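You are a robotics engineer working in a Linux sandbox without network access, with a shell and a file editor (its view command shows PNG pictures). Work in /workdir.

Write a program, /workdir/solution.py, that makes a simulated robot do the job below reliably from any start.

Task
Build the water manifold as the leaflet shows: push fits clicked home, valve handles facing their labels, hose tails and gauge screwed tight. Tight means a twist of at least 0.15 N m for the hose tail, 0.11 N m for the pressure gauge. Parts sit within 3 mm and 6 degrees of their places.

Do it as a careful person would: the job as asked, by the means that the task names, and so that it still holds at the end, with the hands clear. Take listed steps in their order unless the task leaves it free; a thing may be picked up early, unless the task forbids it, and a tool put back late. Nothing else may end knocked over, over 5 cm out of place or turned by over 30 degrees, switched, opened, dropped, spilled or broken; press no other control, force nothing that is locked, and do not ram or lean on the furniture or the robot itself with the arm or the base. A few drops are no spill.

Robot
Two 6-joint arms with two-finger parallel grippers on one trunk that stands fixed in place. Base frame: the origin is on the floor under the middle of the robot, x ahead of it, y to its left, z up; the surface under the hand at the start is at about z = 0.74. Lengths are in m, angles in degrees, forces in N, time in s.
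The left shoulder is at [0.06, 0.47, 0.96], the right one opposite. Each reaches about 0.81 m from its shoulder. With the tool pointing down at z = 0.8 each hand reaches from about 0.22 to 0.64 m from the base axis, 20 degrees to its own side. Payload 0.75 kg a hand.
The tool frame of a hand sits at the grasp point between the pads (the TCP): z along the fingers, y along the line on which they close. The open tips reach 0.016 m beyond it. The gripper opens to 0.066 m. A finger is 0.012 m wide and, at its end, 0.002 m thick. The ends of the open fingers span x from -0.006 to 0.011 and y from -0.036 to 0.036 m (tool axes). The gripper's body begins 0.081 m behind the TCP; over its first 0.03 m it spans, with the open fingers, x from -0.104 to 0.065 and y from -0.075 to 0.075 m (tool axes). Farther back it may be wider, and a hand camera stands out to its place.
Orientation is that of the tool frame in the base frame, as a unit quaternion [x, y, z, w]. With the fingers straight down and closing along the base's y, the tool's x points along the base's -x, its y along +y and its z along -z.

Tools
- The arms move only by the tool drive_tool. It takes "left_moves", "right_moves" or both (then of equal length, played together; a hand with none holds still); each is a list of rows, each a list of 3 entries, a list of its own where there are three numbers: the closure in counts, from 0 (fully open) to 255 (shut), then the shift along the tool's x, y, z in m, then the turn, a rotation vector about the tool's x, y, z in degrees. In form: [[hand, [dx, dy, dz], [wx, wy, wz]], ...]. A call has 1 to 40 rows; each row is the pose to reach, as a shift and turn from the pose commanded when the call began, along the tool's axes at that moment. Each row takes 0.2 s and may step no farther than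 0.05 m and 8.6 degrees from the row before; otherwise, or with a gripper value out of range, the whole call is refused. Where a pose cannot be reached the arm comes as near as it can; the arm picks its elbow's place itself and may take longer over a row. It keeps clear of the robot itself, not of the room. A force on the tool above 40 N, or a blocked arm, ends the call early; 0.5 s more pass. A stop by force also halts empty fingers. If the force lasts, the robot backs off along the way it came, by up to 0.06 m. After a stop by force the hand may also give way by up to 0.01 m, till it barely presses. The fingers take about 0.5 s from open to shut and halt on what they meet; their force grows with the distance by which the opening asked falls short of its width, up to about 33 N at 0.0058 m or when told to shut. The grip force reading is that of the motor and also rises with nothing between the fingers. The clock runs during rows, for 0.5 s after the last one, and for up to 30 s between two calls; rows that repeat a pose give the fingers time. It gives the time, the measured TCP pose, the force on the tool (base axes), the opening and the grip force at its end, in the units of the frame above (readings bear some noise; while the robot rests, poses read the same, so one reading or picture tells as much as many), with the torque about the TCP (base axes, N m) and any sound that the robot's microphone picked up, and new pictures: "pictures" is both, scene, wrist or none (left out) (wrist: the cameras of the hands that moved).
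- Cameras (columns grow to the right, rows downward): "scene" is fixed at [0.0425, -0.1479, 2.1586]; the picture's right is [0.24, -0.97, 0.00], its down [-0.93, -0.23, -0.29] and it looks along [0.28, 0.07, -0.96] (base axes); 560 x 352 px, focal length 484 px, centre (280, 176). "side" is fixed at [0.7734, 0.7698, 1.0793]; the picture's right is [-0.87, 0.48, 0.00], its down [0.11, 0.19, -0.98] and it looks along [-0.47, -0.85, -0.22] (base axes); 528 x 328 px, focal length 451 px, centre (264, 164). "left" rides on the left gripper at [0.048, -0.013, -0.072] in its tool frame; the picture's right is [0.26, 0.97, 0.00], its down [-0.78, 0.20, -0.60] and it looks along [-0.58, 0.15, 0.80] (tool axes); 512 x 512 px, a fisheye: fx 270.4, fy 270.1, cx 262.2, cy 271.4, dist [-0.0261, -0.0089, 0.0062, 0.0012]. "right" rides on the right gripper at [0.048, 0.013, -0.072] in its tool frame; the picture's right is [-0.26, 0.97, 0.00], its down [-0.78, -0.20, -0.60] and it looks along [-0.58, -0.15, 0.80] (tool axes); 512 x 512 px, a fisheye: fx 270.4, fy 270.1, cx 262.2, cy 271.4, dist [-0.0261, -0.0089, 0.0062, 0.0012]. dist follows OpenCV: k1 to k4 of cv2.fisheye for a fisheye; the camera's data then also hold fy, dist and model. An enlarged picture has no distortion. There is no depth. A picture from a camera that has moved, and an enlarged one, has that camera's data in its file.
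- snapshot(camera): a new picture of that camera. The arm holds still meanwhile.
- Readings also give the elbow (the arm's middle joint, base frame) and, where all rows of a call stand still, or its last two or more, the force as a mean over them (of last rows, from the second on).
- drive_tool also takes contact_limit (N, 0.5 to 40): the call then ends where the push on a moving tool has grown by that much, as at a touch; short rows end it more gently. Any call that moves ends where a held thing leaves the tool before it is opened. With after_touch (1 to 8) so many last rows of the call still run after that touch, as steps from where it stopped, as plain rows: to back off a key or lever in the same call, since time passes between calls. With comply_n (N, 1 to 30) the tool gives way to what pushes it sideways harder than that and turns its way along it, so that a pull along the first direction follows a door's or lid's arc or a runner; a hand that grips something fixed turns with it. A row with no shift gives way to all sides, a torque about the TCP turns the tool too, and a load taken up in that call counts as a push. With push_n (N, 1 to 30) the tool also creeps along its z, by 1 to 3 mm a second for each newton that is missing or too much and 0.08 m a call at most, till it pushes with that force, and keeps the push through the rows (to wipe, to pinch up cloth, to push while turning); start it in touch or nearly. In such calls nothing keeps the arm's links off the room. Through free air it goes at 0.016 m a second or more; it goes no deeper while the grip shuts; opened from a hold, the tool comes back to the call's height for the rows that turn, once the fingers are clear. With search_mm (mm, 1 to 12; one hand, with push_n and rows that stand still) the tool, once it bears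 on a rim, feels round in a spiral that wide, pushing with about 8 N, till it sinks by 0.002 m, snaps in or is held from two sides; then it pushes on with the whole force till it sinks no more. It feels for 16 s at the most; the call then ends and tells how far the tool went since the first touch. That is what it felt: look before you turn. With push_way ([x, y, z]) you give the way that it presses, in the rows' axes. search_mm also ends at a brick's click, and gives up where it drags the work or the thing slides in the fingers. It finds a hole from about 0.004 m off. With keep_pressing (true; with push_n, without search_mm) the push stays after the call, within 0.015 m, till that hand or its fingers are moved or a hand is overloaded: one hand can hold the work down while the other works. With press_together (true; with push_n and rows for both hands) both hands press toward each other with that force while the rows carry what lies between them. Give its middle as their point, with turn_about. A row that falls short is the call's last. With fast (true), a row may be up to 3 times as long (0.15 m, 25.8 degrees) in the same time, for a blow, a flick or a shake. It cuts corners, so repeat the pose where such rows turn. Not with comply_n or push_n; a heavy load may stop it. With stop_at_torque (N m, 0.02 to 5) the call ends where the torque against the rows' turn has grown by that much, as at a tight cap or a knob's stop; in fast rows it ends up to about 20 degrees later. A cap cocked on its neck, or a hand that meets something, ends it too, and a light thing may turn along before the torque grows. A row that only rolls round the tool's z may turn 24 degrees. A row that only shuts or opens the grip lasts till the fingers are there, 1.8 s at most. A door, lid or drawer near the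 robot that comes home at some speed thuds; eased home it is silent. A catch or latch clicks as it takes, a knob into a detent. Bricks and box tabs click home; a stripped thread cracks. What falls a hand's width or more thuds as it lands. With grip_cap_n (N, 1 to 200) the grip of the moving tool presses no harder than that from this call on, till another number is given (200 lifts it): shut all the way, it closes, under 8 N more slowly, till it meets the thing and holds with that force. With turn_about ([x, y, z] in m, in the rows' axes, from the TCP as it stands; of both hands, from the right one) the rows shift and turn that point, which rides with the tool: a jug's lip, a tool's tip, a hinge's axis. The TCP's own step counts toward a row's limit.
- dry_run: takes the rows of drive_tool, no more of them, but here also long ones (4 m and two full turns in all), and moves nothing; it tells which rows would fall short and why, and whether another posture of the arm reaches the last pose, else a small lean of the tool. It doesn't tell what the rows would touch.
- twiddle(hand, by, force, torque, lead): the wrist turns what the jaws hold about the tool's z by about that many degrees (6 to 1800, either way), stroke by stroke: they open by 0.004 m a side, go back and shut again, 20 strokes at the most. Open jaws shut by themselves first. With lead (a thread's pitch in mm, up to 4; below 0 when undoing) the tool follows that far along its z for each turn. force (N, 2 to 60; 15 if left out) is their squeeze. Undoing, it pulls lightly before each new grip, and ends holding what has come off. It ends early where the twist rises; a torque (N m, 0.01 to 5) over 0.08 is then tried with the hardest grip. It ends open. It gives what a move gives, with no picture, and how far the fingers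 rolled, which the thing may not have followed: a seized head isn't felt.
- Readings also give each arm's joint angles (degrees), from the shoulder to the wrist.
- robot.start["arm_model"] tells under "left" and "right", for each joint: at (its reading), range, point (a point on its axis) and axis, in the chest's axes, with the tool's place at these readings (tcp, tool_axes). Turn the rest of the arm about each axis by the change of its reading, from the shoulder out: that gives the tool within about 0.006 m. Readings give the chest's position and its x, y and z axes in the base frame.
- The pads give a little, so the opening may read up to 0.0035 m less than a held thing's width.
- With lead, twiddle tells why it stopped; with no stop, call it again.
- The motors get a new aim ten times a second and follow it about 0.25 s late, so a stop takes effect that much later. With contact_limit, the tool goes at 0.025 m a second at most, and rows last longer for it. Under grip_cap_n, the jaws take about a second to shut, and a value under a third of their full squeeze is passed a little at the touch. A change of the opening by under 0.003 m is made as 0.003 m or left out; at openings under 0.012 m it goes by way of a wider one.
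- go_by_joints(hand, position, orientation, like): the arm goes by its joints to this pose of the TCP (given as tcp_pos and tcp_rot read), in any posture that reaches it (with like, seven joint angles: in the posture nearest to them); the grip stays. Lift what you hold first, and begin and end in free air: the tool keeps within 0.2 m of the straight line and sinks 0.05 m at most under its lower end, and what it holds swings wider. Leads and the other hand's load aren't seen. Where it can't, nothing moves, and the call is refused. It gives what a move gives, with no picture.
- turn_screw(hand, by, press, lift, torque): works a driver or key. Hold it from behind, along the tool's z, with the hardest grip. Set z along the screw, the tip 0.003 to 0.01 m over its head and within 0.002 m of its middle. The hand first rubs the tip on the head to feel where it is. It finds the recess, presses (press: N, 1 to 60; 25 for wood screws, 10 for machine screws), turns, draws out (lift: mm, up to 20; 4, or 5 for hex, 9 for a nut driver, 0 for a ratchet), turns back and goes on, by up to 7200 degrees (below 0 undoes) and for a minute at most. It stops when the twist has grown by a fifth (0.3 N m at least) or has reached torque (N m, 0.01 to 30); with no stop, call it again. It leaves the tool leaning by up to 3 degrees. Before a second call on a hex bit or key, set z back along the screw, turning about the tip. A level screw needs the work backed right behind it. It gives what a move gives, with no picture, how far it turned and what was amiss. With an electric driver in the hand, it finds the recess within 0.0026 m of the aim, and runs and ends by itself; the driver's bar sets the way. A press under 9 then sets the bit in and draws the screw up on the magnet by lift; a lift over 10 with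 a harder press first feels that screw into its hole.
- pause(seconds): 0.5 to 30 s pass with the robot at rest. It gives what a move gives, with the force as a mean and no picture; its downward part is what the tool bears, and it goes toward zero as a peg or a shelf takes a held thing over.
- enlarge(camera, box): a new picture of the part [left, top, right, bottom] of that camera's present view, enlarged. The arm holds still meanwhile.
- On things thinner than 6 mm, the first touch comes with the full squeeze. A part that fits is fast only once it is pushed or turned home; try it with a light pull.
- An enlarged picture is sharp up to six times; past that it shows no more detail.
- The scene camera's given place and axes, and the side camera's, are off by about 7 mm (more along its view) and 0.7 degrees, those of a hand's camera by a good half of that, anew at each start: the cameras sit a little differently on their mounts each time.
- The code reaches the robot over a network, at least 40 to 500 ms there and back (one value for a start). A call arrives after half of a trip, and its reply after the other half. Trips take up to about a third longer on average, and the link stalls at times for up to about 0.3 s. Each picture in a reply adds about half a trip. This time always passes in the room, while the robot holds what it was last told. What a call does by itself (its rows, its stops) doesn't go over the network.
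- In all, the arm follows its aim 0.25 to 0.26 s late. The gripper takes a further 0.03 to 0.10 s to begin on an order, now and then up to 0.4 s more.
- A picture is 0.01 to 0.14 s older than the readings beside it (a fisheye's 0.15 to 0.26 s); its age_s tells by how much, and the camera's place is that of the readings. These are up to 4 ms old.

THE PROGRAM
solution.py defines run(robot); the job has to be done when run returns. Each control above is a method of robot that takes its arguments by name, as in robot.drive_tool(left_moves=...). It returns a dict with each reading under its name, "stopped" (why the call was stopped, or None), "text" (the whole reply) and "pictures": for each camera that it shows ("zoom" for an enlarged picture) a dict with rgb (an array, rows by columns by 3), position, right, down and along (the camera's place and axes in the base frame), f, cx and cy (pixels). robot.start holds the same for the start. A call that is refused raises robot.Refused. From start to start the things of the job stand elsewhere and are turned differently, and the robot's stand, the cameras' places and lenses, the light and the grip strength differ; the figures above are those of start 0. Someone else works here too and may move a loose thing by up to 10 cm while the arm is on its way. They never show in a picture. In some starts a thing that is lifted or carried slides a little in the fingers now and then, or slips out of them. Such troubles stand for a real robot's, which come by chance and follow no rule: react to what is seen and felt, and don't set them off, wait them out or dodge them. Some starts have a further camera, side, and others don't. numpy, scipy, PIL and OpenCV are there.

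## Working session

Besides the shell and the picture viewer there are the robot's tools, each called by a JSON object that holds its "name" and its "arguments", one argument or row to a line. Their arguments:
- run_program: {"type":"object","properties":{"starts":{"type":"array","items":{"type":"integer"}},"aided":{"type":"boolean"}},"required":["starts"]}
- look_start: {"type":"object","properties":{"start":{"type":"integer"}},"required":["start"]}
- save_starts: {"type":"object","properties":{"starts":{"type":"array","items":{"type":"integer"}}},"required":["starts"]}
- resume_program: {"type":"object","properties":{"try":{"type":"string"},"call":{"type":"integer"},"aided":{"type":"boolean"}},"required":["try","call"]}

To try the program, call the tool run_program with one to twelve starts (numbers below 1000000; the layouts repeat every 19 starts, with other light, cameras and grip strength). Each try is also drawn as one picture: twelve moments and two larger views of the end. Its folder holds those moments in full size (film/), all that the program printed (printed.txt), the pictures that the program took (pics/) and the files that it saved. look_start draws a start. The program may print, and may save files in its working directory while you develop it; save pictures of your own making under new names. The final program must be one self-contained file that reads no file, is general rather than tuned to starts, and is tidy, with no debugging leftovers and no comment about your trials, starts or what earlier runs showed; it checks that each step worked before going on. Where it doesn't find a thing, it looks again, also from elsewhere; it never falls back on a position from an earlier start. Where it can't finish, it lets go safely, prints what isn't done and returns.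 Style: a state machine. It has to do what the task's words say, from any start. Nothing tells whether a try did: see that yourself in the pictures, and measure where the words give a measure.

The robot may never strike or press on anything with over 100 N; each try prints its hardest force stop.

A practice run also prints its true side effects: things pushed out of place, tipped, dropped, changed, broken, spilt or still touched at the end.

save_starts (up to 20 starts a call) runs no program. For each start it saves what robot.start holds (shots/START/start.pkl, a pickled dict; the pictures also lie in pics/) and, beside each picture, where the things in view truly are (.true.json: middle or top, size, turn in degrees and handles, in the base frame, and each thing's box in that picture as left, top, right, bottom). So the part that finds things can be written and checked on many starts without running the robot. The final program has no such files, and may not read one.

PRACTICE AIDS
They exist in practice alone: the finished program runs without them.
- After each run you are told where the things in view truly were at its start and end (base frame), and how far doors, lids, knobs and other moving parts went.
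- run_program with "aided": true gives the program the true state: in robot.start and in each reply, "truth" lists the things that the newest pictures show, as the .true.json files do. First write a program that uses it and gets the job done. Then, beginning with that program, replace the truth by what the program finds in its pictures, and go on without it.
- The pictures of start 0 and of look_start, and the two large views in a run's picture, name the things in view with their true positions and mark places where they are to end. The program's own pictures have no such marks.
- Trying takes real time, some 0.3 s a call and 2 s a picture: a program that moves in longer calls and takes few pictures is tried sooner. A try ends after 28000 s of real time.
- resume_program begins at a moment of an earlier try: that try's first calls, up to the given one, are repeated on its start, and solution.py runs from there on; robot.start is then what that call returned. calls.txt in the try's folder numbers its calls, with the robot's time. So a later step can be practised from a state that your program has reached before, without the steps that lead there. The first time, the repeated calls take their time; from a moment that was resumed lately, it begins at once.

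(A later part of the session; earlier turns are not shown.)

```bash
cd /workdir && ls && ls src dev runs && wc -l src/* dev/*.py && cat build.py
```

```text
build.py
dev
pics
runs
shots
solution.py
src
start0
dev:
__pycache__
base.py
bundle.py
cal13.pkl
close.pkl
dbg.py
fit.py
log.py
looks.pkl
mv.py
pm.py
shapes.py
sol.py
t1.py
t10.py
t11.py
t12.py
t13.py
t14.py
t15.py
t16.py
t17.py
t18.py
t19.py
t2.py
t20.py
t3.py
t4.py
t5.py
t6.py
t7.py
t8.py
t9.py
truth.py
wm.py
x1.py
x2.py
x3.py

runs:
002_start0
003_start13
004_start13
005_start13
006_start2
007_start13
008_start0
009_start0
009_start101
009_start202
010_start2
011_start1007
012_start1008
012_start1010
012_start1011
012_start1012
012_start1013
012_start1016
012_start1020
012_start1023
012_start1024
012_start1026
013_start1
013_start2
013_start3
014_start1
014_start2
014_start3
015_start2
015_start3
016_start2
016_start3
017_start2

src:
00_geometry.py
10_shapes.py
20_fitting.py
30_models.py
40_arm.py
50_planning.py
60_survey.py
70_hands.py
   111 src/00_geometry.py
   154 src/10_shapes.py
   202 src/20_fitting.py
   170 src/30_models.py
   213 src/40_arm.py
   311 src/50_planning.py
    58 src/60_survey.py
   153 src/70_hands.py
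    74 dev/base.py
    74 dev/bundle.py
    60 dev/dbg.py
   187 dev/fit.py
    15 dev/log.py
    20 dev/mv.py
    53 dev/pm.py
   122 dev/shapes.py
  1372 dev/sol.py
    20 dev/t1.py
    12 dev/t10.py
    16 dev/t11.py
    30 dev/t12.py
     9 dev/t13.py
    17 dev/t14.py
    12 dev/t15.py
    20 dev/t16.py
    15 dev/t17.py
    42 dev/t18.py
    17 dev/t19.py
    15 dev/t2.py
    16 dev/t20.py
    16 dev/t3.py
    25 dev/t4.py
    28 dev/t5.py
    14 dev/t6.py
    24 dev/t7.py
    10 dev/t8.py
    20 dev/t9.py
    30 dev/truth.py
    32 dev/wm.py
    40 dev/x1.py
    94 dev/x2.py
    25 dev/x3.py
  3948 total
"""build.py [extra.py ...]: joins src/*.py into dev/sol.py; with extras (or 'final') also into solution.py"""
import glob,sys
s=''.join(open(f).read() for f in sorted(glob.glob('/workdir/src/[0-9]*.py')))
open('/workdir/dev/sol.py','w').write(s)
if sys.argv[1:]:
    open('/workdir/solution.py','w').write(s.rstrip()+'\n'+''.join('\n\n'+open(f).read() for f in sys.argv[1:] if f!='final'))
```

```bash
cd /workdir && cat src/00_geometry.py src/10_shapes.py src/20_fitting.py
```

```text
"""Builds the water manifold of the leaflet.

The steps, in the leaflet's order: three risers and the gauge adaptor are pushed into the
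manifold, the valves onto the risers, the strainer washers are laid into the valves, the hose
tails and the gauge are screwed tight.

Everything is placed in the board's frame: its origin lies on the table under the middle of the
manifold, x points away from the labels and z up. Shapes of the board and the parts are fitted
to the pictures; the same fits calibrate each arm as it works. Lengths are in metres and angles
in degrees, unless said otherwise. Poses are 4 x 4 matrices.
"""
import itertools

import cv2
import numpy as np
from scipy.sparse.csgraph import dijkstra
from scipy.spatial import ConvexHull
from scipy.spatial.transform import Rotation

MM = 1e-3
rad, deg, norm = np.radians, np.degrees, np.linalg.norm


# ---------------------------------------------------------------------------------- geometry
def unit(v):
    v = np.asarray(v, float)
    return v / norm(v, axis=-1, keepdims=True)


def shift(x=0.0, y=0.0, z=0.0):
    T = np.tile(np.eye(4), np.broadcast(x, y, z).shape + (1, 1))
    T[..., 0, 3], T[..., 1, 3], T[..., 2, 3] = x, y, z
    return T


def turn(axis, angle):
    T = np.tile(np.eye(4), np.shape(angle) + (1, 1))
    i, j = (axis + 1) % 3, (axis + 2) % 3
    T[..., i, i] = T[..., j, j] = np.cos(rad(angle))
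    T[..., j, i] = np.sin(rad(angle))
    T[..., i, j] = -T[..., j, i]
    return T


def rx(angle):
    return turn(0, angle)


def ry(angle):
    return turn(1, angle)


def rz(angle):
    return turn(2, angle)


def pose(rotation, position):
    T = shift(*position)
    T[:3, :3] = rotation
    return T


def inv(T):
    back = T.copy()
    back[..., :3, :3] = np.swapaxes(T[..., :3, :3], -1, -2)
    back[..., :3, 3] = -np.einsum('...ij,...j->...i', back[..., :3, :3], T[..., :3, 3])
    return back


def apply(T, points):
    return np.asarray(points) @ T[:3, :3].T + T[:3, 3]


def twist(d):
    """The pose of a shift and a rotation vector (in radians)."""
    return pose(Rotation.from_rotvec(d[3:]).as_matrix(), d[:3])


def untwist(T):
    return np.r_[T[:3, 3], Rotation.from_matrix(T[:3, :3]).as_rotvec()]


def adjoint(T):
    """Takes a small motion in the frame T to the same motion in T's parent frame."""
    R = T[:3, :3]
    return np.block([[R, np.cross(T[:3, 3], R.T).T], [np.zeros((3, 3)), R]])


def spread(mm, degrees, frame=None):
    """A covariance of small motions, given along the axes of a frame and about its origin."""
    A = np.eye(6) if frame is None else adjoint(frame)
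    return A @ np.diag(np.r_[np.ones(3) * mm * MM, np.ones(3) * rad(degrees)] ** 2) @ A.T


def angle_between(a, b):
    return deg(np.arccos(np.clip(np.sum(unit(a) * unit(b), axis=-1), -1, 1)))


def wrap(angle):
    return (angle + 180) % 360 - 180


def heading(v):
    return deg(np.arctan2(v[..., 1], v[..., 0]))


def tool_turn(azimuth, lean, roll=0):
    """Fingers that lean from straight down toward the azimuth; at roll 0 the camera is underneath."""
    return rz(azimuth) @ ry(180 - np.asarray(lean)) @ rz(roll)


# ------------------------------------------------------------------------------------ shapes
COLOURS = dict(
    unknown=(120, 120, 120), pvc=(98, 50, 32), board=(138, 106, 68), wood=(196, 160, 100),
    cleat=(150, 100, 64), table=(186, 198, 186), red=(185, 42, 44), blue=(42, 84, 170),
    yellow=(212, 180, 44), white=(215, 215, 212), grey=(135, 138, 138), black=(16, 16, 16),
    brass=(150, 112, 32), steel=(150, 148, 140), hole=(52, 36, 22), bore=(30, 17, 12),
    shade=(50, 50, 50), finger=(14, 14, 14))
MAT = {name: i for i, name in enumerate(COLOURS)}


class Revolved:
    """A solid of revolution about its own z. The profile runs from the bottom over the
    outside to the top: (z, r, material of the stretch that ends here), in mm."""

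    def __init__(self, profile, frame=shift()):
        self.frame, self.back = frame, inv(frame)
        self.z, self.r = (np.array([p[k] for p in profile], float) * MM for k in (0, 1))
        self.mat = np.array([MAT[p[2]] for p in profile[1:]])
        self.centre = apply(frame, [0, 0, (self.z.min() + self.z.max()) / 2])
        self.size = np.hypot(np.ptp(self.z) / 2, self.r.max())
        dz, dr = np.diff(self.z), np.diff(self.r)
        self.flat = np.abs(dz) < 1e-7
        self.slope = dr / np.where(self.flat, 1, dz)
        self.normal = unit(np.stack([dz, -dr], 1))

    def hit(self, eye, rays):
        o, d = apply(self.back, eye), rays @ self.back[:3, :3].T
        k, z0, z1, r0, r1 = self.slope, self.z[:-1], self.z[1:], self.r[:-1], self.r[1:]
        dz = d[:, 2:] + 1e-12
        ro = r0 + k * (o[2] - z0)
        a = (d[:, :1] ** 2 + d[:, 1:2] ** 2) - (k * dz) ** 2 + 1e-14
        b = (d[:, :2] @ o[:2])[:, None] - ro * k * dz
        disc = b * b - a * (o[0] ** 2 + o[1] ** 2 - ro * ro)
        root = np.sqrt(np.maximum(disc, 0))
        best = np.full(a.shape, np.inf)
        for t in ((-b - root) / a, (-b + root) / a):
            z = o[2] + t * dz
            ok = (disc > 0) & (t > 0) & ((z - z0) * (z - z1) <= 0) & ~self.flat
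            best = np.where(ok & (t < best), t, best)
        t = (z0 - o[2]) / dz
        r = np.hypot(o[0] + t * d[:, :1], o[1] + t * d[:, 1:2])
        best = np.where(self.flat & (t > 0) & ((r - r0) * (r - r1) <= 0), t, best)
        i = best.argmin(1)
        t = best[np.arange(len(d)), i]
        out = unit(o[:2] + np.where(np.isfinite(t), t, 0)[:, None] * d[:, :2] + 1e-12)
        normal = np.concatenate([out * self.normal[i, :1], self.normal[i, 1:]], 1)
        return t, self.mat[i], normal @ self.frame[:3, :3].T

    def outline(self, eye, step):
        o = apply(self.back, eye)
        points, tangents = [], []
        for z, r in zip(self.z, self.r):
            if r > 0:
                n = max(10, int(2 * np.pi * r / step))
                a = np.arange(n) * (2 * np.pi / n)
                points.append(np.stack([r * np.cos(a), r * np.sin(a), 0 * a + z], 1))
                tangents.append(np.stack([-np.sin(a), np.cos(a), 0 * a], 1))
        for i in np.flatnonzero(~self.flat & (self.normal[:, 0] > 0)):
            c = (self.r[i] + self.slope[i] * (o[2] - self.z[i])) / (np.hypot(o[0], o[1]) + 1e-9)
            r, z = self.r[i:i + 2], self.z[i:i + 2]
            for a in np.arctan2(o[1], o[0]) + np.arccos(c) * np.array([1, -1]) if abs(c) < 1 else ():
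                add_line(points, tangents, *np.stack([r * np.cos(a), r * np.sin(a), z], 1), step)
        return apply(self.frame, np.vstack(points)), np.vstack(tangents) @ self.frame[:3, :3].T


class Convex:
    """The convex hull of some corners (in mm)."""

    def __init__(self, corners, material):
        self.corners = np.array(corners, float) * MM
        self.mat = MAT[material]
        self.centre = (self.corners.min(0) + self.corners.max(0)) / 2
        self.size = norm(self.corners - self.centre, axis=1).max()
        hull = ConvexHull(self.corners)
        self.planes = np.unique(hull.equations.round(7), axis=0)
        self.edges = [np.intersect1d(hull.simplices[i], hull.simplices[j])
                      for i, near in enumerate(hull.neighbors) for j in near
                      if i < j and hull.equations[i, :3] @ hull.equations[j, :3] < 0.999]

    def hit(self, eye, rays):
        rate = rays @ self.planes[:, :3].T + 1e-13
        t = -(self.planes[:, :3] @ eye + self.planes[:, 3]) / rate
        entry = np.where(rate < 0, t, -np.inf)
        near, far = entry.max(1), np.where(rate > 0, t, np.inf).min(1)
        return (np.where((near <= far) & (near > 0), near, np.inf), np.full(len(rays), self.mat),
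                self.planes[entry.argmax(1), :3])

    def outline(self, eye, step):
        points, tangents = [], []
        for edge in self.edges:
            add_line(points, tangents, *self.corners[edge], step)
        return np.vstack(points), np.vstack(tangents)


def add_line(points, tangents, a, b, step):
    length = np.sqrt((b - a) @ (b - a))
    n = int(length / step + 0.6)
    points.append(a + (b - a) * ((np.arange(n) + 0.5) / max(n, 1))[:, None])
    tangents.append(np.repeat((b - a)[None] / length, n, 0))


def cuboid(x, y, z, material):
    return Convex(list(itertools.product(x, y, z)), material)


def cast(bodies, rays):
    """The first hit of rays from the origin on bodies [(solids, pose)]: depth, material, normal."""
    depth, mat, normal = np.full(len(rays), np.inf), np.zeros(len(rays), int), np.zeros((len(rays), 3))
    for solids, T in bodies:
        eye, local = -T[:3, 3] @ T[:3, :3], rays @ T[:3, :3]
        for solid in solids:
            to = solid.centre - eye
            along = local @ to
            i = np.flatnonzero((to @ to - along ** 2 < solid.size ** 2) & (along > -solid.size))
            if len(i):
                t, m, n = solid.hit(eye, local[i])
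                first = t < depth[i]
                i = i[first]
                depth[i], mat[i], normal[i] = t[first], m[first], n[first] @ T[:3, :3].T
    return depth, mat, normal


class Block:
    """A box, or a cylinder along its z, that the hands keep clear of."""

    def __init__(self, frame, half, is_round=False):
        self.frame, self.back, self.half, self.is_round = frame, inv(frame), np.array(half), is_round

    def moved(self, T):
        return Block(T @ self.frame, self.half, self.is_round)

    def distance(self, points):
        x, y, z = self.back[:3, :3] @ points.T + self.back[:3, 3:]
        z = np.abs(z) - self.half[2]
        if self.is_round:
            x = np.sqrt(x * x + y * y) - self.half[0]
            y = np.minimum(x, 0)
            inside = np.maximum(x, z)
        else:
            x, y = np.abs(x) - self.half[0], np.abs(y) - self.half[1]
            inside = np.maximum(np.maximum(x, y), z)
        x, y, z = np.maximum(x, 0), np.maximum(y, 0), np.maximum(z, 0)
        return np.sqrt(x * x + y * y + z * z) + np.minimum(inside, 0)


def box(x, y, z):
    ranges = np.array([x, y, z]) * MM
    return Block(shift(*ranges.mean(1)), np.abs(np.diff(ranges)[:, 0]) / 2)


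def drum(z0, z1, r):
    return Block(shift(z=(z0 + z1) / 2 * MM), np.array([r, r, (z1 - z0) / 2]) * MM, True)


# ---------------------------------------------------------------- fitting shapes to pictures
def features(rgb):
    """Red and blue against green, and brightness: logarithms, so that light cancels in a contrast."""
    log = np.log(np.asarray(rgb, np.float32) + 12)
    r, g, b = log[..., 0], log[..., 1], log[..., 2]
    return np.stack([r - g, b - g, 0.1 * (r + g + b)], -1)


LOOKS = features(list(COLOURS.values()))


def lookup(image, uv):
    flat = (uv.reshape(-1, 2) - 0.5).astype(np.float32)
    rows = np.resize(flat, (len(flat) // 1024 + 1, 1024, 2))
    values = cv2.remap(image, rows, None, cv2.INTER_LINEAR, borderMode=cv2.BORDER_REPLICATE)
    return values.reshape(rows.shape[0] * 1024, -1)[:len(flat)].reshape(uv.shape[:-1] + (-1,))


class View:
    """A picture with its camera's optics."""

    def __init__(self, picture):
        self.rgb = picture['rgb']
        self.size = np.array(self.rgb.shape[1::-1])
        self.f = picture['f']
        self.focal = np.array([self.f, picture.get('fy', self.f)])
        self.centre = np.array([picture['cx'], picture['cy']])
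        self.fisheye = np.array(picture['dist']) if picture.get('model') == 'fisheye' else None
        u, _, v = np.linalg.svd(np.array([picture[k] for k in ('right', 'down', 'along')], float).T)
        self.stated = pose(u @ v, picture['position'])
        self.blurred = {}

    def bend(self, angle):
        k, a = self.fisheye, np.minimum(angle, 1.3) ** 2
        return 1 + a * (k[0] + a * (k[1] + a * (k[2] + a * k[3])))

    def project(self, points):
        if self.fisheye is None:
            return self.centre + self.focal * points[..., :2] / np.maximum(points[..., 2:], 1e-4)
        r = np.maximum(np.hypot(points[..., :1], points[..., 1:2]), 1e-12)
        angle = np.arctan2(r, points[..., 2:])
        return self.centre + self.focal * points[..., :2] * (angle * self.bend(angle) / r)

    def rays(self, uv):
        xy = (uv - self.centre) / self.focal
        if self.fisheye is None:
            return unit(np.concatenate([xy, np.ones_like(xy[..., :1])], -1))
        angle = r = np.maximum(np.hypot(xy[..., :1], xy[..., 1:]), 1e-12)
        for _ in range(4):
            angle = r / self.bend(angle)
        return np.concatenate([xy / r * np.sin(angle), np.cos(angle)], -1)

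    def smooth(self, sigma):
        """The colours and the features of the picture, blurred."""
        if sigma not in self.blurred:
            if sigma > 1.2:
                rgb, look = self.smooth(1.2)
                self.blurred[sigma] = rgb, cv2.GaussianBlur(look, (0, 0), sigma)
            else:
                rgb = cv2.GaussianBlur(self.rgb.astype(np.float32), (0, 0), sigma)
                self.blurred[sigma] = rgb, features(rgb)
        return self.blurred[sigma]

    def shows(self, uv, margin=4):
        u, v = uv[..., 0], uv[..., 1]
        ok = (u > margin) & (v > margin) & (u < self.size[0] - margin) & (v < self.size[1] - margin)
        if self.fisheye is not None:
            ok &= np.hypot(u - self.centre[0], v - self.centre[1]) < 1.06 * self.f - margin
        return ok


class Edges:
    """The edges of a body that a view should show, with the contrast expected across each."""

    def __init__(self, view, solids, T, others, pitch=5.0, most=1000):
        eye = inv(T)[:3, 3]
        lines = [s.outline(eye, pitch * max(norm(s.centre - eye) - 0.4 * s.size, 0.08) / view.f)
                 for s in solids]
        points, tangent = (np.vstack(column) for column in zip(*lines))
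        seen = apply(T, points)
        uv, far = view.project(seen), norm(seen, axis=1)
        bodies = [(solids, T)] + list(others)
        i = np.flatnonzero(view.shows(uv) & (seen[:, 2] > 0.01))
        i = i[np.linspace(0, len(i) - 1, min(len(i), 4 * most)).astype(int)]
        i = i[cast(bodies, seen[i] / far[i, None])[0] > far[i] - 0.6 * MM]
        i = i[np.linspace(0, len(i) - 1, min(len(i), 2 * most)).astype(int)]
        along = view.project(apply(T, points[i] + 1e-4 * tangent[i])) - uv[i]
        across = unit(along[:, ::-1] * [1, -1] + 1e-12)
        beside = cast(bodies, view.rays(np.vstack([uv[i] + 1.5 * across, uv[i] - 1.5 * across])))
        (da, db), (ma, mb), (na, nb) = (np.split(column, 2) for column in beside)
        da, db = np.minimum(da, 9), np.minimum(db, 9)
        keep = (ma != mb) | (np.abs(da - db) > 0.004 + 0.02 * far[i]) | ((na * nb).sum(1) < 0.75)
        keep &= np.abs(np.minimum(da, db) - far[i]) < 0.005 + 8 * far[i] / view.f
        keep &= norm(along, axis=1) > 0.25e-4 * view.f / far[i]
        if np.all(solids[0].mat == MAT['finger']):
            keep &= (points[i, 2] > -0.03) & (np.minimum(ma, mb) == MAT['unknown'])
            ma, mb = (np.where(m == MAT['unknown'], MAT['white'], m) for m in (ma, mb))
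        else:
            keep &= (ma != MAT['finger']) & (mb != MAT['finger'])
        self.view, self.points, self.across = view, points[i][keep], across[keep]
        contrast = LOOKS[ma[keep]] - LOOKS[mb[keep]]
        self.strength = norm(contrast, axis=1)
        self.signed = (np.minimum(ma, mb)[keep] > 0) & (self.strength > 0.07)
        self.way = unit(contrast + 1e-9)

    def place(self, T):
        """The edges' pixels, and how these move with a small motion of the body."""
        steps = np.vstack([np.zeros(3), 1e-5 * np.eye(3)])
        uv = self.view.project(apply(T, self.points[:, None] + steps))
        moves = np.swapaxes(uv[:, 1:] - uv[:, :1], 1, 2) / 1e-5
        return uv[:, 0], np.concatenate([moves, np.cross(self.points[:, None], moves)], 2)

    def match(self, contrast):
        """How well measured contrasts (edges by trials by features) suit the expected ones, 0 to 1."""
        size = np.sqrt(np.einsum('ijk,ijk->ij', contrast, contrast)) + 1e-6
        part = (contrast @ self.way[:, :, None].astype(np.float32))[..., 0]
        signed = np.maximum(part, 0) * (0.3 + 0.7 * (part / size) ** 2)
        scale = np.clip(0.35 * self.strength, 0.04, 0.3)[:, None].astype(np.float32)
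        return np.where(self.signed[:, None], signed / (signed + scale), 0.6 * size / (size + 0.1))

    def candidates(self, T, reach):
        """Up to three edges of the picture across each model edge: offsets in pixels and their worth."""
        uv = self.view.project(apply(T, self.points))
        s = np.arange(-reach - 2, reach + 2.01, 0.5)
        line = uv[:, None] + s[:, None] * self.across[:, None]
        aside = self.across[:, None, ::-1] * [1.3, -1.3]
        colours, looks = (sum(lookup(image, line + k * aside) for k in (-1, 0, 1)) / 3
                          for image in self.view.smooth(0.8))
        worth = self.match(looks[:, 6:] - looks[:, :-6])[:, 1:-1]
        slope = norm(colours[:, 2:] - colours[:, :-2], axis=2)[:, 2:-2]
        before, here, after = slope[:, :-2], slope[:, 1:-1], slope[:, 2:]
        worth = worth * ((here >= before) & (here > after)) * here / (here + 1.5)
        offset = s[4:-4] + 0.25 * (after - before) / np.maximum(2 * here - before - after, 1e-6)
        best = np.argsort(-worth, axis=1)[:, :3]
        return uv, np.take_along_axis(offset, best, 1), np.take_along_axis(worth, best, 1)


class Fit:
    """A body's pose in the camera's frame, its covariance, and the share of its edges that were found."""

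    def __init__(self, T, cov, share, count):
        self.T, self.cov, self.share, self.count = T, cov, share, count


def search(views, solids, T, cov, others=(), rounds=6, trials=300):
    """Coarse alignment: draws poses from the prior and narrows in on those that suit the pictures."""
    random = np.random.default_rng(1)
    sets = [e for e in (Edges(v, solids, T, others, 8, 130) for v in views) if len(e.points) > 4]
    if not sets:
        return T
    placed = [e.place(T) for e in sets]
    prior = np.linalg.inv(cov)
    mean, wide = np.zeros(6), cov
    for k in range(rounds):
        d = mean + random.standard_normal((trials * (3 if k == 0 else 1), 6)) @ np.linalg.cholesky(wide).T
        d[0] = mean
        score, total = 0, 0
        for e, (uv, J) in zip(sets, placed):
            blur = np.sqrt(((J @ wide) * J).sum() / len(J) / 2)
            sigma = min((1.2, 2.0, 3.0, 4.5), key=lambda s: abs(s - 0.3 * blur))
            look, across = e.view.smooth(sigma)[1], (1.4 * sigma * e.across[:, None]).astype(np.float32)
            at = (uv[:, None] + (J @ d.T).transpose(0, 2, 1)).astype(np.float32)
            contrast = lookup(look, at + across) - lookup(look, at - across)
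            score = score + (e.match(contrast) * e.view.shows(at)).sum(0)
            total += len(uv)
        score = score / total - 0.002 * ((d @ prior) * d).sum(1)
        elite = d[np.argsort(-score)[:trials // 15]]
        mean = elite[:6].mean(0)
        wide = 0.7 * np.cov(elite.T) + 0.15 * wide
    return T @ twist(elite[0])


def refine(views, solids, T, cov, others=(), start=None, reaches=(7, 3), pitch=5.0):
    """Fine alignment on the pictures' edges, with the prior (T, cov)."""
    prior, now = np.linalg.inv(cov), T if start is None else start
    info, found, count = prior, 0, 0
    for reach in reaches:
        sets = [e for e in (Edges(v, solids, now, others, pitch) for v in views) if len(e.points) > 4]
        if not sets:
            break
        seen = [e.candidates(now, reach) for e in sets]
        for sigma in np.geomspace(0.6 * reach, max(0.7, 0.15 * reach), 5):
            info, pull, found, count = prior.copy(), -prior @ untwist(inv(T) @ now), 0, 0
            for e, (origin, offset, worth) in zip(sets, seen):
                uv, J = e.place(now)
                miss = offset - ((uv - origin) * e.across).sum(1)[:, None]
                weight = worth * np.exp(-0.25 * (miss / sigma) ** 2)
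                i = np.arange(len(uv)), weight.argmax(1)
                miss, weight, J = miss[i], weight[i], np.einsum('ni,nik->nk', e.across, J)
                info += J.T @ (J * weight[:, None]) * 0.3
                pull += J.T @ (weight * miss) * 0.3
                votes = np.where(e.signed, 1, 0.4)
                found += np.minimum(weight / np.where(e.signed, 0.3, 0.15), 1) @ votes
                count += votes.sum()
            now = now @ twist(np.linalg.solve(info, pull))
    return Fit(now, np.linalg.inv(info), found / max(count, 1), count)


def align(views, solids, T, cov, others=()):
    return refine(views, solids, T, cov, others, search(views, solids, T, cov, others))
```

```bash
cd /workdir && cat src/30_models.py src/40_arm.py
```

```text
# ------------------------------------------------------------------- the board and the parts
BOARD_TOP, STRIP_TOP, PLATE_TOP, PIPE_AXIS, SOCKET_TOP = 12, 24, 26, 47.5, 80     # mm
SOCKET_X, SOCKET_Y = 12, (127.5, 42.5, -42.5, -127.5)
STRIPS = ((15, 250, 95, ((-70, 13.5), (0, 13.5), (70, 13.5))),      # x, y, half length, holes
          (15, -250, 95, ((-70, 8.5), (0, 8.5), (70, 8.5))),
          (-15, -320, 65, ((-40, 13.5), (40, 7))))
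PIPE_FRAME = shift(SOCKET_X * MM, 0, PIPE_AXIS * MM) @ rx(-90)


def sleeve(z0, z1, r, material, frame, edge=0):
    corners = ((z0, 0), (z0, r - edge), (z0 + edge, r), (z1 - edge, r), (z1, r - edge), (z1, 0))
    return Revolved([c + (material,) for c in dict.fromkeys(corners)], frame)


def socket_solid(y):
    profile = [(-24, 16.65, 'pvc'), (-1.2, 16.65, 'pvc'), (0, 15.5, 'pvc'), (0, 13.8, 'pvc'), (-1.1, 12.7, 'pvc'),
               (-16, 12.7, 'bore'), (-16, 0, 'bore')]
    return Revolved(profile, shift(SOCKET_X * MM, y * MM, SOCKET_TOP * MM))


def board_solids():
    solids = [cuboid((-55, 55), (-190, 190), (BOARD_TOP, PLATE_TOP), 'wood'),
              cuboid((-185, 145), (-400, 400), (0, BOARD_TOP), 'board'),
              Revolved([(-167.5, 15.2, 'pvc'), (166, 15.2, 'pvc')], PIPE_FRAME),
              sleeve(166, 186, 18.6, 'blue', PIPE_FRAME, 1.5), sleeve(-185.5, -167.5, 18.6, 'pvc', PIPE_FRAME, 1.5),
              sleeve(78, 92, 16.4, 'steel', PIPE_FRAME), sleeve(-92, -78, 16.4, 'steel', PIPE_FRAME)]
    for y, label in zip(SOCKET_Y, ('red', 'blue', 'yellow', 'white')):
        solids += [cuboid((-48, -28), (y - 35, y + 35), (PLATE_TOP, PLATE_TOP + 0.2), label),
                   sleeve(y - 28.2, y + 28.2, 16.7, 'pvc', PIPE_FRAME), socket_solid(y)]
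    for x, y, half, holes in STRIPS:
        solids.append(cuboid((x - half, x + half), (y - 20, y + 20), (BOARD_TOP, STRIP_TOP), 'wood'))
        solids += [Revolved([(STRIP_TOP + 0.05, r, 'hole'), (STRIP_TOP + 0.05, 0, 'hole')],
                            shift((x + along) * MM, y * MM)) for along, r in holes]
    return solids


BOARD = board_solids()
TABLE = [cuboid((-225, 580), (-620, 615), (-30, 0), 'table')]
SUPPORTS = [box((-225, 580), (-620, 615), (-60, 0)), box((-185, 145), (-400, 400), (-60, BOARD_TOP)),
            box((-55, 55), (-190, 190), (0, PLATE_TOP))]
SUPPORTS += [box((x - half, x + half), (y - 20, y + 20), (0, STRIP_TOP)) for x, y, half, _ in STRIPS]
SUPPORTS += [box((x * 25, x * 67), (y * 160, y * 202), (0, 21)) for x in (-1, 1) for y in (-1, 1)]
FIXTURES = SUPPORTS + [drum(-186, 186, 18).moved(PIPE_FRAME), box((-600, 900), (640, 900), (-60, 900))]
FIXTURES += [drum(PIPE_AXIS, SOCKET_TOP, 16.6).moved(shift(SOCKET_X * MM, y * MM)) for y in SOCKET_Y]


class Kind:
    """A kind of part. Its frame has z along its axis, pointing up once it is fitted, and its origin
    at its lower end. Sizes are given in mm.

    hull: (z0, z1, r) of the drums that contain it. stations: (z, r, cost) of the places to grip it.
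    lying: (tilt, roll) of the ways it rests on its side. seat: how deep it goes into or over the
    part below it. squeeze: the force to hold it with.
    """

    def __init__(self, name, family, solids, hull, stations, lying, seat, squeeze=200, handle=(), backs=(0, 4, 8, 11)):
        self.name, self.family, self.solids, self.squeeze = name, family, solids, squeeze
        self.length, self.seat = hull[-1][1] * MM, seat * MM
        self.radius = max(r for _, _, r in hull) * MM
        self.stations, self.backs = np.array(stations) * [MM, MM, 1], np.array(backs) * MM
        self.blocks = [drum(*d) for d in hull] + [box(*b) for b in handle]
        self.is_round = not handle
        self.sure = 0.35
        self.middle = np.array([0, 0, self.length / 2])
        self.size = np.hypot(self.length / 2, self.radius) + 0.005 * bool(handle)
        ring = rad(np.arange(0, 360, 30))
        rims = [(r * np.cos(a), r * np.sin(a), z) for *ends, r in hull for z in ends for a in ring]
        self.corners = np.array(rims + [c for b in handle for c in itertools.product(*b)]) * MM
        self.upright = self.resting(shift())
        self.upside_down = self.resting(ry(180))
        self.lying = [self.resting(ry(tilt) @ rz(roll)) for tilt, roll in lying]

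    def resting(self, T):
        """The part, turned by T, on the plane z = 0 with its middle over the origin."""
        x, y, _ = apply(T, self.middle)
        return shift(-x, -y, -apply(T, self.corners)[:, 2].min()) @ T


def riser_kind(colour, n):
    profile = [(15, 0, 'bore'), (15, 10.1, 'bore'), (0, 10.1, 'bore'), (0, 11.45, 'pvc'), (0.9, 12.35, 'pvc'),
               (n - 33.2, 12.35, 'pvc'), (n - 20.9, 12.35, colour), (n - 0.9, 12.35, 'pvc'), (n, 11.45, 'pvc'),
               (n, 10.1, 'pvc'), (n - 15, 10.1, 'bore'), (n - 15, 0, 'bore')]
    stations = [(z, 12.5, abs(z - 0.5 * n - 8) / 60) for z in np.arange(n - 11, 10, -11)]
    return Kind(colour + ' riser', 'riser', [Revolved(profile)], [(0, n, 12.5)], stations, [(90, 0)], 16)


def valve_kind(colour):
    profile = [(16, 0, 'bore'), (16, 12.7, 'bore'), (1.1, 12.7, 'bore'), (0, 13.8, 'pvc'), (0, 15.5, 'pvc'),
               (1.2, 16.65, 'pvc'), (18.3, 16.65, 'pvc'), (22.1, 19.45, 'pvc'), (44.2, 19.45, 'pvc'), (50.9, 12.9, 'pvc'),
               (62.3, 12.9, 'pvc'), (63.1, 12.1, 'pvc'), (63.1, 9, 'pvc'), (48, 9, 'bore'), (48, 0, 'bore')]
    handle = (-35.6, -27.9), (-4.8, 4.8), (12.8, 55.2)
    solids = [Revolved(profile), cuboid(*handle, colour),
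              Revolved([(17, 7.8, colour), (27.9, 7.8, colour)], shift(z=34 * MM) @ ry(-90))]
    return Kind(colour + ' valve', 'valve', solids, [(0, 20, 16.7), (20, 46, 19.5), (46, 50, 17), (50, 63, 13)],
                [(33, 19.5, 0), (9, 16.7, 0.8)], [(90, 116), (90, -116)], 16,
                handle=[handle, ((-28, -18), (-7.5, 7.5), (26.5, 41.5))])


RISERS = [riser_kind('red', 55), riser_kind('blue', 72), riser_kind('yellow', 90)]
VALVES = [valve_kind(colour) for colour in ('red', 'blue', 'yellow')]
ADAPTOR = Kind('gauge adaptor', 'adaptor', [Revolved(
    [(0, 0, 'blue'), (0, 11.5, 'blue'), (1, 12.45, 'blue'), (18.5, 12.45, 'blue'), (18.5, 16.65, 'blue'),
     (43.5, 16.65, 'blue'), (44.3, 15.9, 'blue'), (44.3, 10.4, 'blue'), (44.3, 6.25, 'brass'), (32, 6.25, 'black'),
     (32, 0, 'black')])],
    [(0, 18.5, 12.5), (18.5, 44.3, 16.7)], [(33, 16.7, 0), (27, 16.7, 0.1), (9, 12.5, 1)], [(90, 0)], 16)
WASHER = Kind('strainer washer', 'washer', [Revolved(
    [(0, 0, 'steel'), (0, 5, 'steel'), (2.5, 6.85, 'steel'), (11.2, 6.85, 'steel'), (11.2, 12, 'black'),
     (17.8, 12, 'black'), (17.8, 6.85, 'black'), (11.3, 6.85, 'black'), (11.3, 0, 'white')])],
    [(0, 11, 6.9), (11, 17.8, 12)], [(14.5, 12, 0)], [(67, 0)], 11, squeeze=6, backs=(9, 11, 12.5))
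TAIL = Kind('hose tail', 'tail', [Revolved(
    [(15.2, 0, 'shade'), (15.2, 13.45, 'shade'), (0, 13.45, 'shade'), (0, 16.8, 'grey'), (1.2, 18.2, 'grey'),
     (17.8, 18.2, 'grey'), (19.1, 17.2, 'grey'), (19.1, 6.4, 'grey'), (26.3, 6.4, 'grey'), (26.3, 7.6, 'grey'),
     (33.2, 6.25, 'grey'), (33.2, 7.6, 'grey'), (40.2, 6.25, 'grey'), (40.2, 7.6, 'grey'), (46.9, 6.25, 'grey'),
     (46.9, 4.8, 'grey'), (35, 4.8, 'shade'), (35, 0, 'shade')])],
    [(0, 19, 18.2), (19, 44, 7.6), (44, 47, 6.3)], [(10, 18, 0), (33, 7.5, 0.8)], [(111, 0)], 8)
GAUGE = Kind('pressure gauge', 'gauge', [Revolved(
    [(0, 0, 'brass'), (0, 5, 'brass'), (1, 6, 'brass'), (9.6, 6, 'brass'), (9.6, 8.7, 'brass'), (16, 8.7, 'brass'),
     (16, 19.5, 'black'), (17.5, 21, 'black'), (34.5, 21, 'black'), (36.3, 19.2, 'black'), (36.3, 0, 'white')])],
    [(0, 9.6, 6), (9.6, 16, 9.5), (16, 36.3, 21)], [(27, 21, 0)], [(90, 0)], 9)
KINDS = RISERS + [ADAPTOR] + VALVES + [WASHER, TAIL, GAUGE]


# ---------------------------------------------------------------------------------- the hand
WIDEST = 0.066
FINGER = ((15, (-1.1, 9), 0, 1), (-35, (-18.6, 19), 4.7, 18.2),      # z, x range, inner face, thickness
          (-50, (-24, 29), 6.1, 24), (-81, (-24, 29), 6.1, 24))


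def finger_solids(opening, sections=FINGER, grow=1.0):
    y = opening / MM / 2
    return [Convex([(x + np.sign(x - 4) * grow, side * (y + face), z + grow) for z, xs, inner, thick in sections
                    for x in xs for face in (inner - grow, inner + thick + grow)], 'finger') for side in (-1, 1)]


def hand_spheres():
    """Groups of spheres (x, y, z, r, jaw) that cover the hand; those with a jaw ride with that finger."""
    def row(a, b, n):
        return list(np.linspace(a, b, n))
    groups = []
    for s in (-1, 1):
        groups.append([p for x0, x1 in ((-5, -5), (2.5, 3), (10, 11)) for p in
                       row((x0, s, 15, 1, s), (x1, 5 * s, -4, 4.5, s), 5)])
        groups.append([p for x0, x1 in ((-6, -16), (3, 2), (11, 21)) for p in
                       row((x0, 7.5 * s, -11, 7, s), (x1, 17 * s, -45, 13, s), 4)]
                      + [(x, 18 * s, -66, 16, s) for x in (-11, 13)])
        groups.append([(x, s * y, -94, 21, 0) for x in (-15, 12) for y in (12, 37, 62)])
    groups.append([(54, y, -76, 15, 0) for y in (-13, 13)] + [(36, 0, -84, 14, 0)])
    groups.append([(x, y, z, 21, 0) for x, z in ((-100, -111), (-75, -122)) for y in (-11, 11)]
                  + [(-45, 0, -128, 22, 0)])
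    groups.append([(-5, 0, -122, 32, 0), (0, 0, -160, 46, 0), (0, 0, -200, 46, 0)])
    return [np.array(group, float) * [MM, MM, MM, MM, 1] for group in groups]


HAND = hand_spheres()


def tidy(kind, T):
    """The same pose, with a round part turned about its axis so that its y is level."""
    if not kind.is_round:
        return T
    tilt = angle_between(T[:3, 2], [0, 0, 1])
    return shift(*T[:3, 3]) @ rz(heading(T[:3, 2])) @ ry(tilt) @ rz(-heading(T[:3, 2]) * (tilt < 20))


def upright_to(T, place):
    """The place, turned about its axis to be as near to T as it can."""
    turned = (inv(place) @ T)[:2, :2]
    return place @ rz(deg(np.arctan2(turned[1, 0] - turned[0, 1], turned[0, 0] + turned[1, 1])))


# ---------------------------------------------------------------------------------- the arms
SHOULDER = dict(left=(0.06, 0.47, 0.96), right=(0.06, -0.47, 0.96))
UPPER_ARM, FOREARM, HAND_LENGTH = (0.06, 0.0, 0.3), 0.3, 0.1997
LOWEST = np.array([-40, -60, 30, -170, -100, -170])      # joint angles that the program keeps within
HIGHEST = np.array([85, 68, 152, 170, 115, 170])
LEAST_PITCH = 9                                          # the wrist is singular at zero
COMPLIANCE = np.array([0.13, 0.13, 0.11, 0.65, 0.35, 0.65])      # degrees per N m


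def joint_frames(side, q):
    """The frames of the six joints and of the tool, in the base frame."""
    s = -1 if side == 'left' else 1
    q = np.moveaxis(np.asarray(q, float), -1, 0)
    links = (shift(*SHOULDER[side]) @ rz(s * q[0]), ry(q[1]), shift(*UPPER_ARM) @ ry(q[2] - 90),
             shift(FOREARM) @ rx(s * q[3]), ry(q[4]), rx(s * q[5]), shift(HAND_LENGTH) @ ry(90))
    return list(itertools.accumulate(links, np.matmul))


def forward(side, q):
    return joint_frames(side, q)[-1]


def inverse(side, T, flipped=False):
    """The joint angles for tool poses (NaN where out of reach); flipped bends the wrist the other way."""
    s = -1 if side == 'left' else 1
    wrist = T[..., :3, 3] - HAND_LENGTH * T[..., :3, 2] - SHOULDER[side]
    azimuth, out, far = heading(wrist), np.hypot(wrist[..., 0], wrist[..., 1]), norm(wrist, axis=-1)
    upper, offset = norm(UPPER_ARM), deg(np.arctan2(UPPER_ARM[0], UPPER_ARM[2]))
    with np.errstate(invalid='ignore'):
        rise = np.arccos((upper ** 2 + far ** 2 - FOREARM ** 2) / (2 * upper * far))
        bend = np.arccos((far ** 2 - upper ** 2 - FOREARM ** 2) / (2 * upper * FOREARM))
    shoulder, elbow = deg(np.arctan2(out, wrist[..., 2]) - rise) - offset, deg(bend) + offset
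    M = ry(90 - shoulder - elbow) @ rz(-azimuth) @ T @ ry(-90)
    way = np.where(flipped, -1, 1)
    return np.stack([s * azimuth, shoulder, elbow, s * deg(np.arctan2(way * M[..., 1, 0], -way * M[..., 2, 0])),
                     way * deg(np.arccos(np.clip(M[..., 0, 0], -1, 1))),
                     s * deg(np.arctan2(way * M[..., 0, 1], way * M[..., 0, 2]))], -1)


def jacobian(side, q, point=None):
    """How a point of the hand (the TCP if none) moves and turns with each joint, per radian."""
    s = -1 if side == 'left' else 1
    frames = np.array(joint_frames(side, q))
    axes = frames[np.arange(6), :3, [2, 1, 1, 0, 1, 0]] * np.array([s, 1, 1, s, 1, s])[:, None]
    point = frames[6, :3, 3] if point is None else point
    return np.hstack([np.cross(axes, point - frames[:6, :3, 3]), axes]).T


def gravity_torques(side, q):
    frames = joint_frames(side, q)
    shoulder, elbow, wrist = (frames[k][:3, 3] for k in (0, 2, 3))
    masses = ((0.8, (shoulder + elbow) / 2, 2), (0.75, (elbow + wrist) / 2, 3),
              (1.0, wrist + 0.08 * frames[6][:3, 2], 6))
    return sum(-9.81 * kg * jacobian(side, q, at)[2] * (np.arange(6) < joints) for kg, at, joints in masses)


class Trouble(Exception):
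    """A step did not go as planned; the state machine recovers from it."""


class Arm:
    """One arm: its calibration against the board, and moves that make up for sag and friction."""

    def __init__(self, robot, side, board):
        self.robot, self.side = robot, side
        self.board = board                  # the board's pose, as this arm finds it
        self.offsets = np.zeros(6)          # true joint angles less the readings
        self.cov = np.diag(np.r_[rad([1.5, 1.5, 1.5, 2.5, 2.5, 4]), 0.02, 0.02, 0.004, rad([0.1, 0.1, 0.8])] ** 2)
        self.mount = None                   # the tool's pose in the hand camera's frame
        self.aim = None                     # the commanded pose, where it is known
        self.way, self.bias = np.zeros(6), np.zeros(6)
        self.closure, self.squeeze = 0, 200
        self.take(robot.start)
        self.command = self.q

    def take(self, reply):
        """Notes the readings of a reply. The tool's pose reads finer than the joints, so both are used."""
        side = self.side
        q = np.delete(np.array(reply[side + '_joint angles'], float), 2)
        T = forward(side, q)
        turned = Rotation.from_quat(reply[side + '_tcp_rot']) * Rotation.from_matrix(T[:3, :3].T)
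        weight = 1 / np.array([1e-4] * 3 + [6e-4] * 3)
        A = jacobian(side, q) * weight[:, None]
        miss = np.r_[reply[side + '_tcp_pos'] - T[:3, 3], turned.as_rotvec()] * weight
        self.q = q + deg(np.linalg.solve(A.T @ A + np.eye(6) / rad(0.035) ** 2, A.T @ miss))
        self.opening = reply[side + '_opening']
        back = self.board[:3, :3].T
        self.force = back @ reply.get(side + '_mean force', reply[side + '_ft_force'])
        self.torque = back @ reply[side + '_ft_torque']
        self.reply = reply
        return reply

    def tool(self, q=None):
        """The tool's true pose on the board."""
        return inv(self.board) @ forward(self.side, (self.q if q is None else q) + self.offsets)

    def camera(self):
        return self.tool() @ inv(self.mount)

    def joints(self, T, flipped=None):
        """The joint readings at which the tool truly has the poses T."""
        return inverse(self.side, self.board @ T, self.q[4] < 0 if flipped is None else flipped) - self.offsets

    def sight(self):
        """How the board would seem to move with each error of the calibration."""
        J = jacobian(self.side, self.q + self.offsets, np.zeros(3))
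        return np.hstack([-adjoint(inv(self.board)) @ J, np.eye(6)])

    def slack(self):
        """What the calibration cannot explain, as a motion of the board."""
        return spread(0.5, 0.25, self.tool() @ shift(z=-0.1))

    def board_doubt(self):
        H = self.sight()
        return H @ self.cov @ H.T + self.slack()

    def calibrate(self, fit):
        """Learns from a fit of the board in this arm's camera."""
        H = self.sight()
        gain = self.cov @ H.T @ np.linalg.inv(self.board_doubt() + fit.cov)
        step = gain @ untwist(self.camera() @ fit.T)
        self.offsets = self.offsets + deg(step[:6])
        self.board = self.board @ twist(step[6:])
        self.cov = self.cov - gain @ H @ self.cov

    def lead(self, q, way, wrench=None):
        """How far the command must run ahead of joints that move that way, with that wrench on the work."""
        torque = gravity_torques(self.side, q)
        if wrench is not None:
            R = self.board[:3, :3]
            torque = torque - jacobian(self.side, q).T @ np.r_[R @ wrench[:3], R @ wrench[3:]]
        friction = np.array([0.17, 0.2, 0.41, 0.24, 0.22, 0.24]) + [0, 0.075, 0, 0, 0, 0] * np.abs(torque)
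        return self.bias + [0, -0.15, 0, 0, -0.07, 0] - COMPLIANCE * torque + way * friction

    def go(self, q):
        """Goes by the joints, in free air."""
        self.way = np.clip(self.way + (q - self.q) / 0.05, -1, 1)
        self.bias *= 0.5
        command = q + self.lead(q, self.way)
        aim = forward(self.side, command)
        try:
            reply = self.robot.go_by_joints(
                hand=self.side, position=aim[:3, 3].tolist(), like=np.insert(command, 2, 0).tolist(),
                orientation=Rotation.from_matrix(aim[:3, :3]).as_quat().tolist())
        except self.robot.Refused as refusal:
            raise Trouble(f'the {self.side} arm refused a move: {refusal}')
        self.take(reply)
        self.command, self.aim = command, aim
        if reply['stopped'] or np.abs(self.q - q).max() > 5:
            self.aim = None
            raise Trouble(f'the {self.side} arm did not get where it was sent: {reply["stopped"]}')

    def send(self, commands, **options):
        """Plays joint commands as rows of drive_tool, with more rows between those too far apart."""
        if self.aim is None:
            self.command, self.aim = self.q, forward(self.side, self.q)
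        rows, back = [], inv(self.aim)
        for before, command in zip([self.command] + list(commands), commands):
            d = untwist(inv(forward(self.side, before)) @ forward(self.side, command))
            n = 1 + int(max(norm(d[:3]) / 0.04, deg(norm(d[3:])) / 7.5))
            for T in forward(self.side, np.linspace(before, command, n + 1)[1:]):
                d = untwist(back @ T)
                rows.append([self.closure, d[:3].tolist(), deg(d[3:]).tolist()])
        options.setdefault('pictures', 'none')
        try:
            reply = self.robot.drive_tool(**{self.side + '_moves': rows}, grip_cap_n=self.squeeze, **options)
        except self.robot.Refused as refusal:
            raise Trouble(f'the {self.side} arm refused a move: {refusal}')
        self.take(reply)
        self.command, self.aim = commands[-1], None if reply['stopped'] else T
        return reply

    def follow(self, path, hold=0, wrench=None, joints=6, **options):
        """Follows joint angles, one row each; only so many joints from the shoulder get a new command."""
        if not np.isfinite(path).all():
            raise Trouble(f'the {self.side} arm cannot reach there')
        commands, before, start = [], self.q, self.q
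        for q in path:
            self.way = np.clip(self.way + (q - before) / 0.04, -1, 1)
            commands.append(np.where(np.arange(6) < joints, q + self.lead(q, self.way, wrench), self.command))
            before = q
        reply = self.send(commands + commands[-1:] * hold, **options)
        if wrench is None and not reply['stopped']:
            asked = (np.abs(self.way) > 0.9) & (np.abs(path[-1] - start) > 0.04) & (np.arange(6) < joints)
            gain = np.array([0.6, 0.6, 0.6, 0.15, 0.5, 0.15])
            self.bias += asked * gain * np.clip(path[-1] - self.q, -0.4, 0.4)
        return reply

    def line(self, goal, pace=0.02, **options):
        """Moves the tool straight to a pose, by the pace in each row."""
        start = self.tool()
        d = untwist(inv(start) @ goal)
        n = int(max(1, np.ceil(norm(d[:3]) / pace), np.ceil(deg(norm(d[3:])) / 5)))
        return self.follow(self.joints(np.array([start @ twist(d * k / n) for k in range(1, n + 1)])), **options)

    def settle(self, point, goal, within=0.6 * MM, tries=4):
        """Brings a point of the hand (tool frame) to the goal, with the large joints alone."""
        for _ in range(tries):
            here = apply(self.tool(), point)
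            if norm((goal - here) * [1, 1, 0.6]) < within:
                break
            J = jacobian(self.side, self.q + self.offsets, apply(self.board, here))[:3, :3]
            step = deg(np.linalg.solve(J, self.board[:3, :3] @ (goal - here)))
            self.follow([self.q + np.r_[step, 0, 0, 0]], joints=3)
        return goal - apply(self.tool(), point)

    def grip(self, opening, squeeze=None, hold=0, **options):
        """Moves the fingers only."""
        self.closure = int(np.clip(255 * (1 - opening / WIDEST), 0, 255))
        self.squeeze = squeeze or self.squeeze
        return self.send([self.command] * (1 + hold), **options)
```

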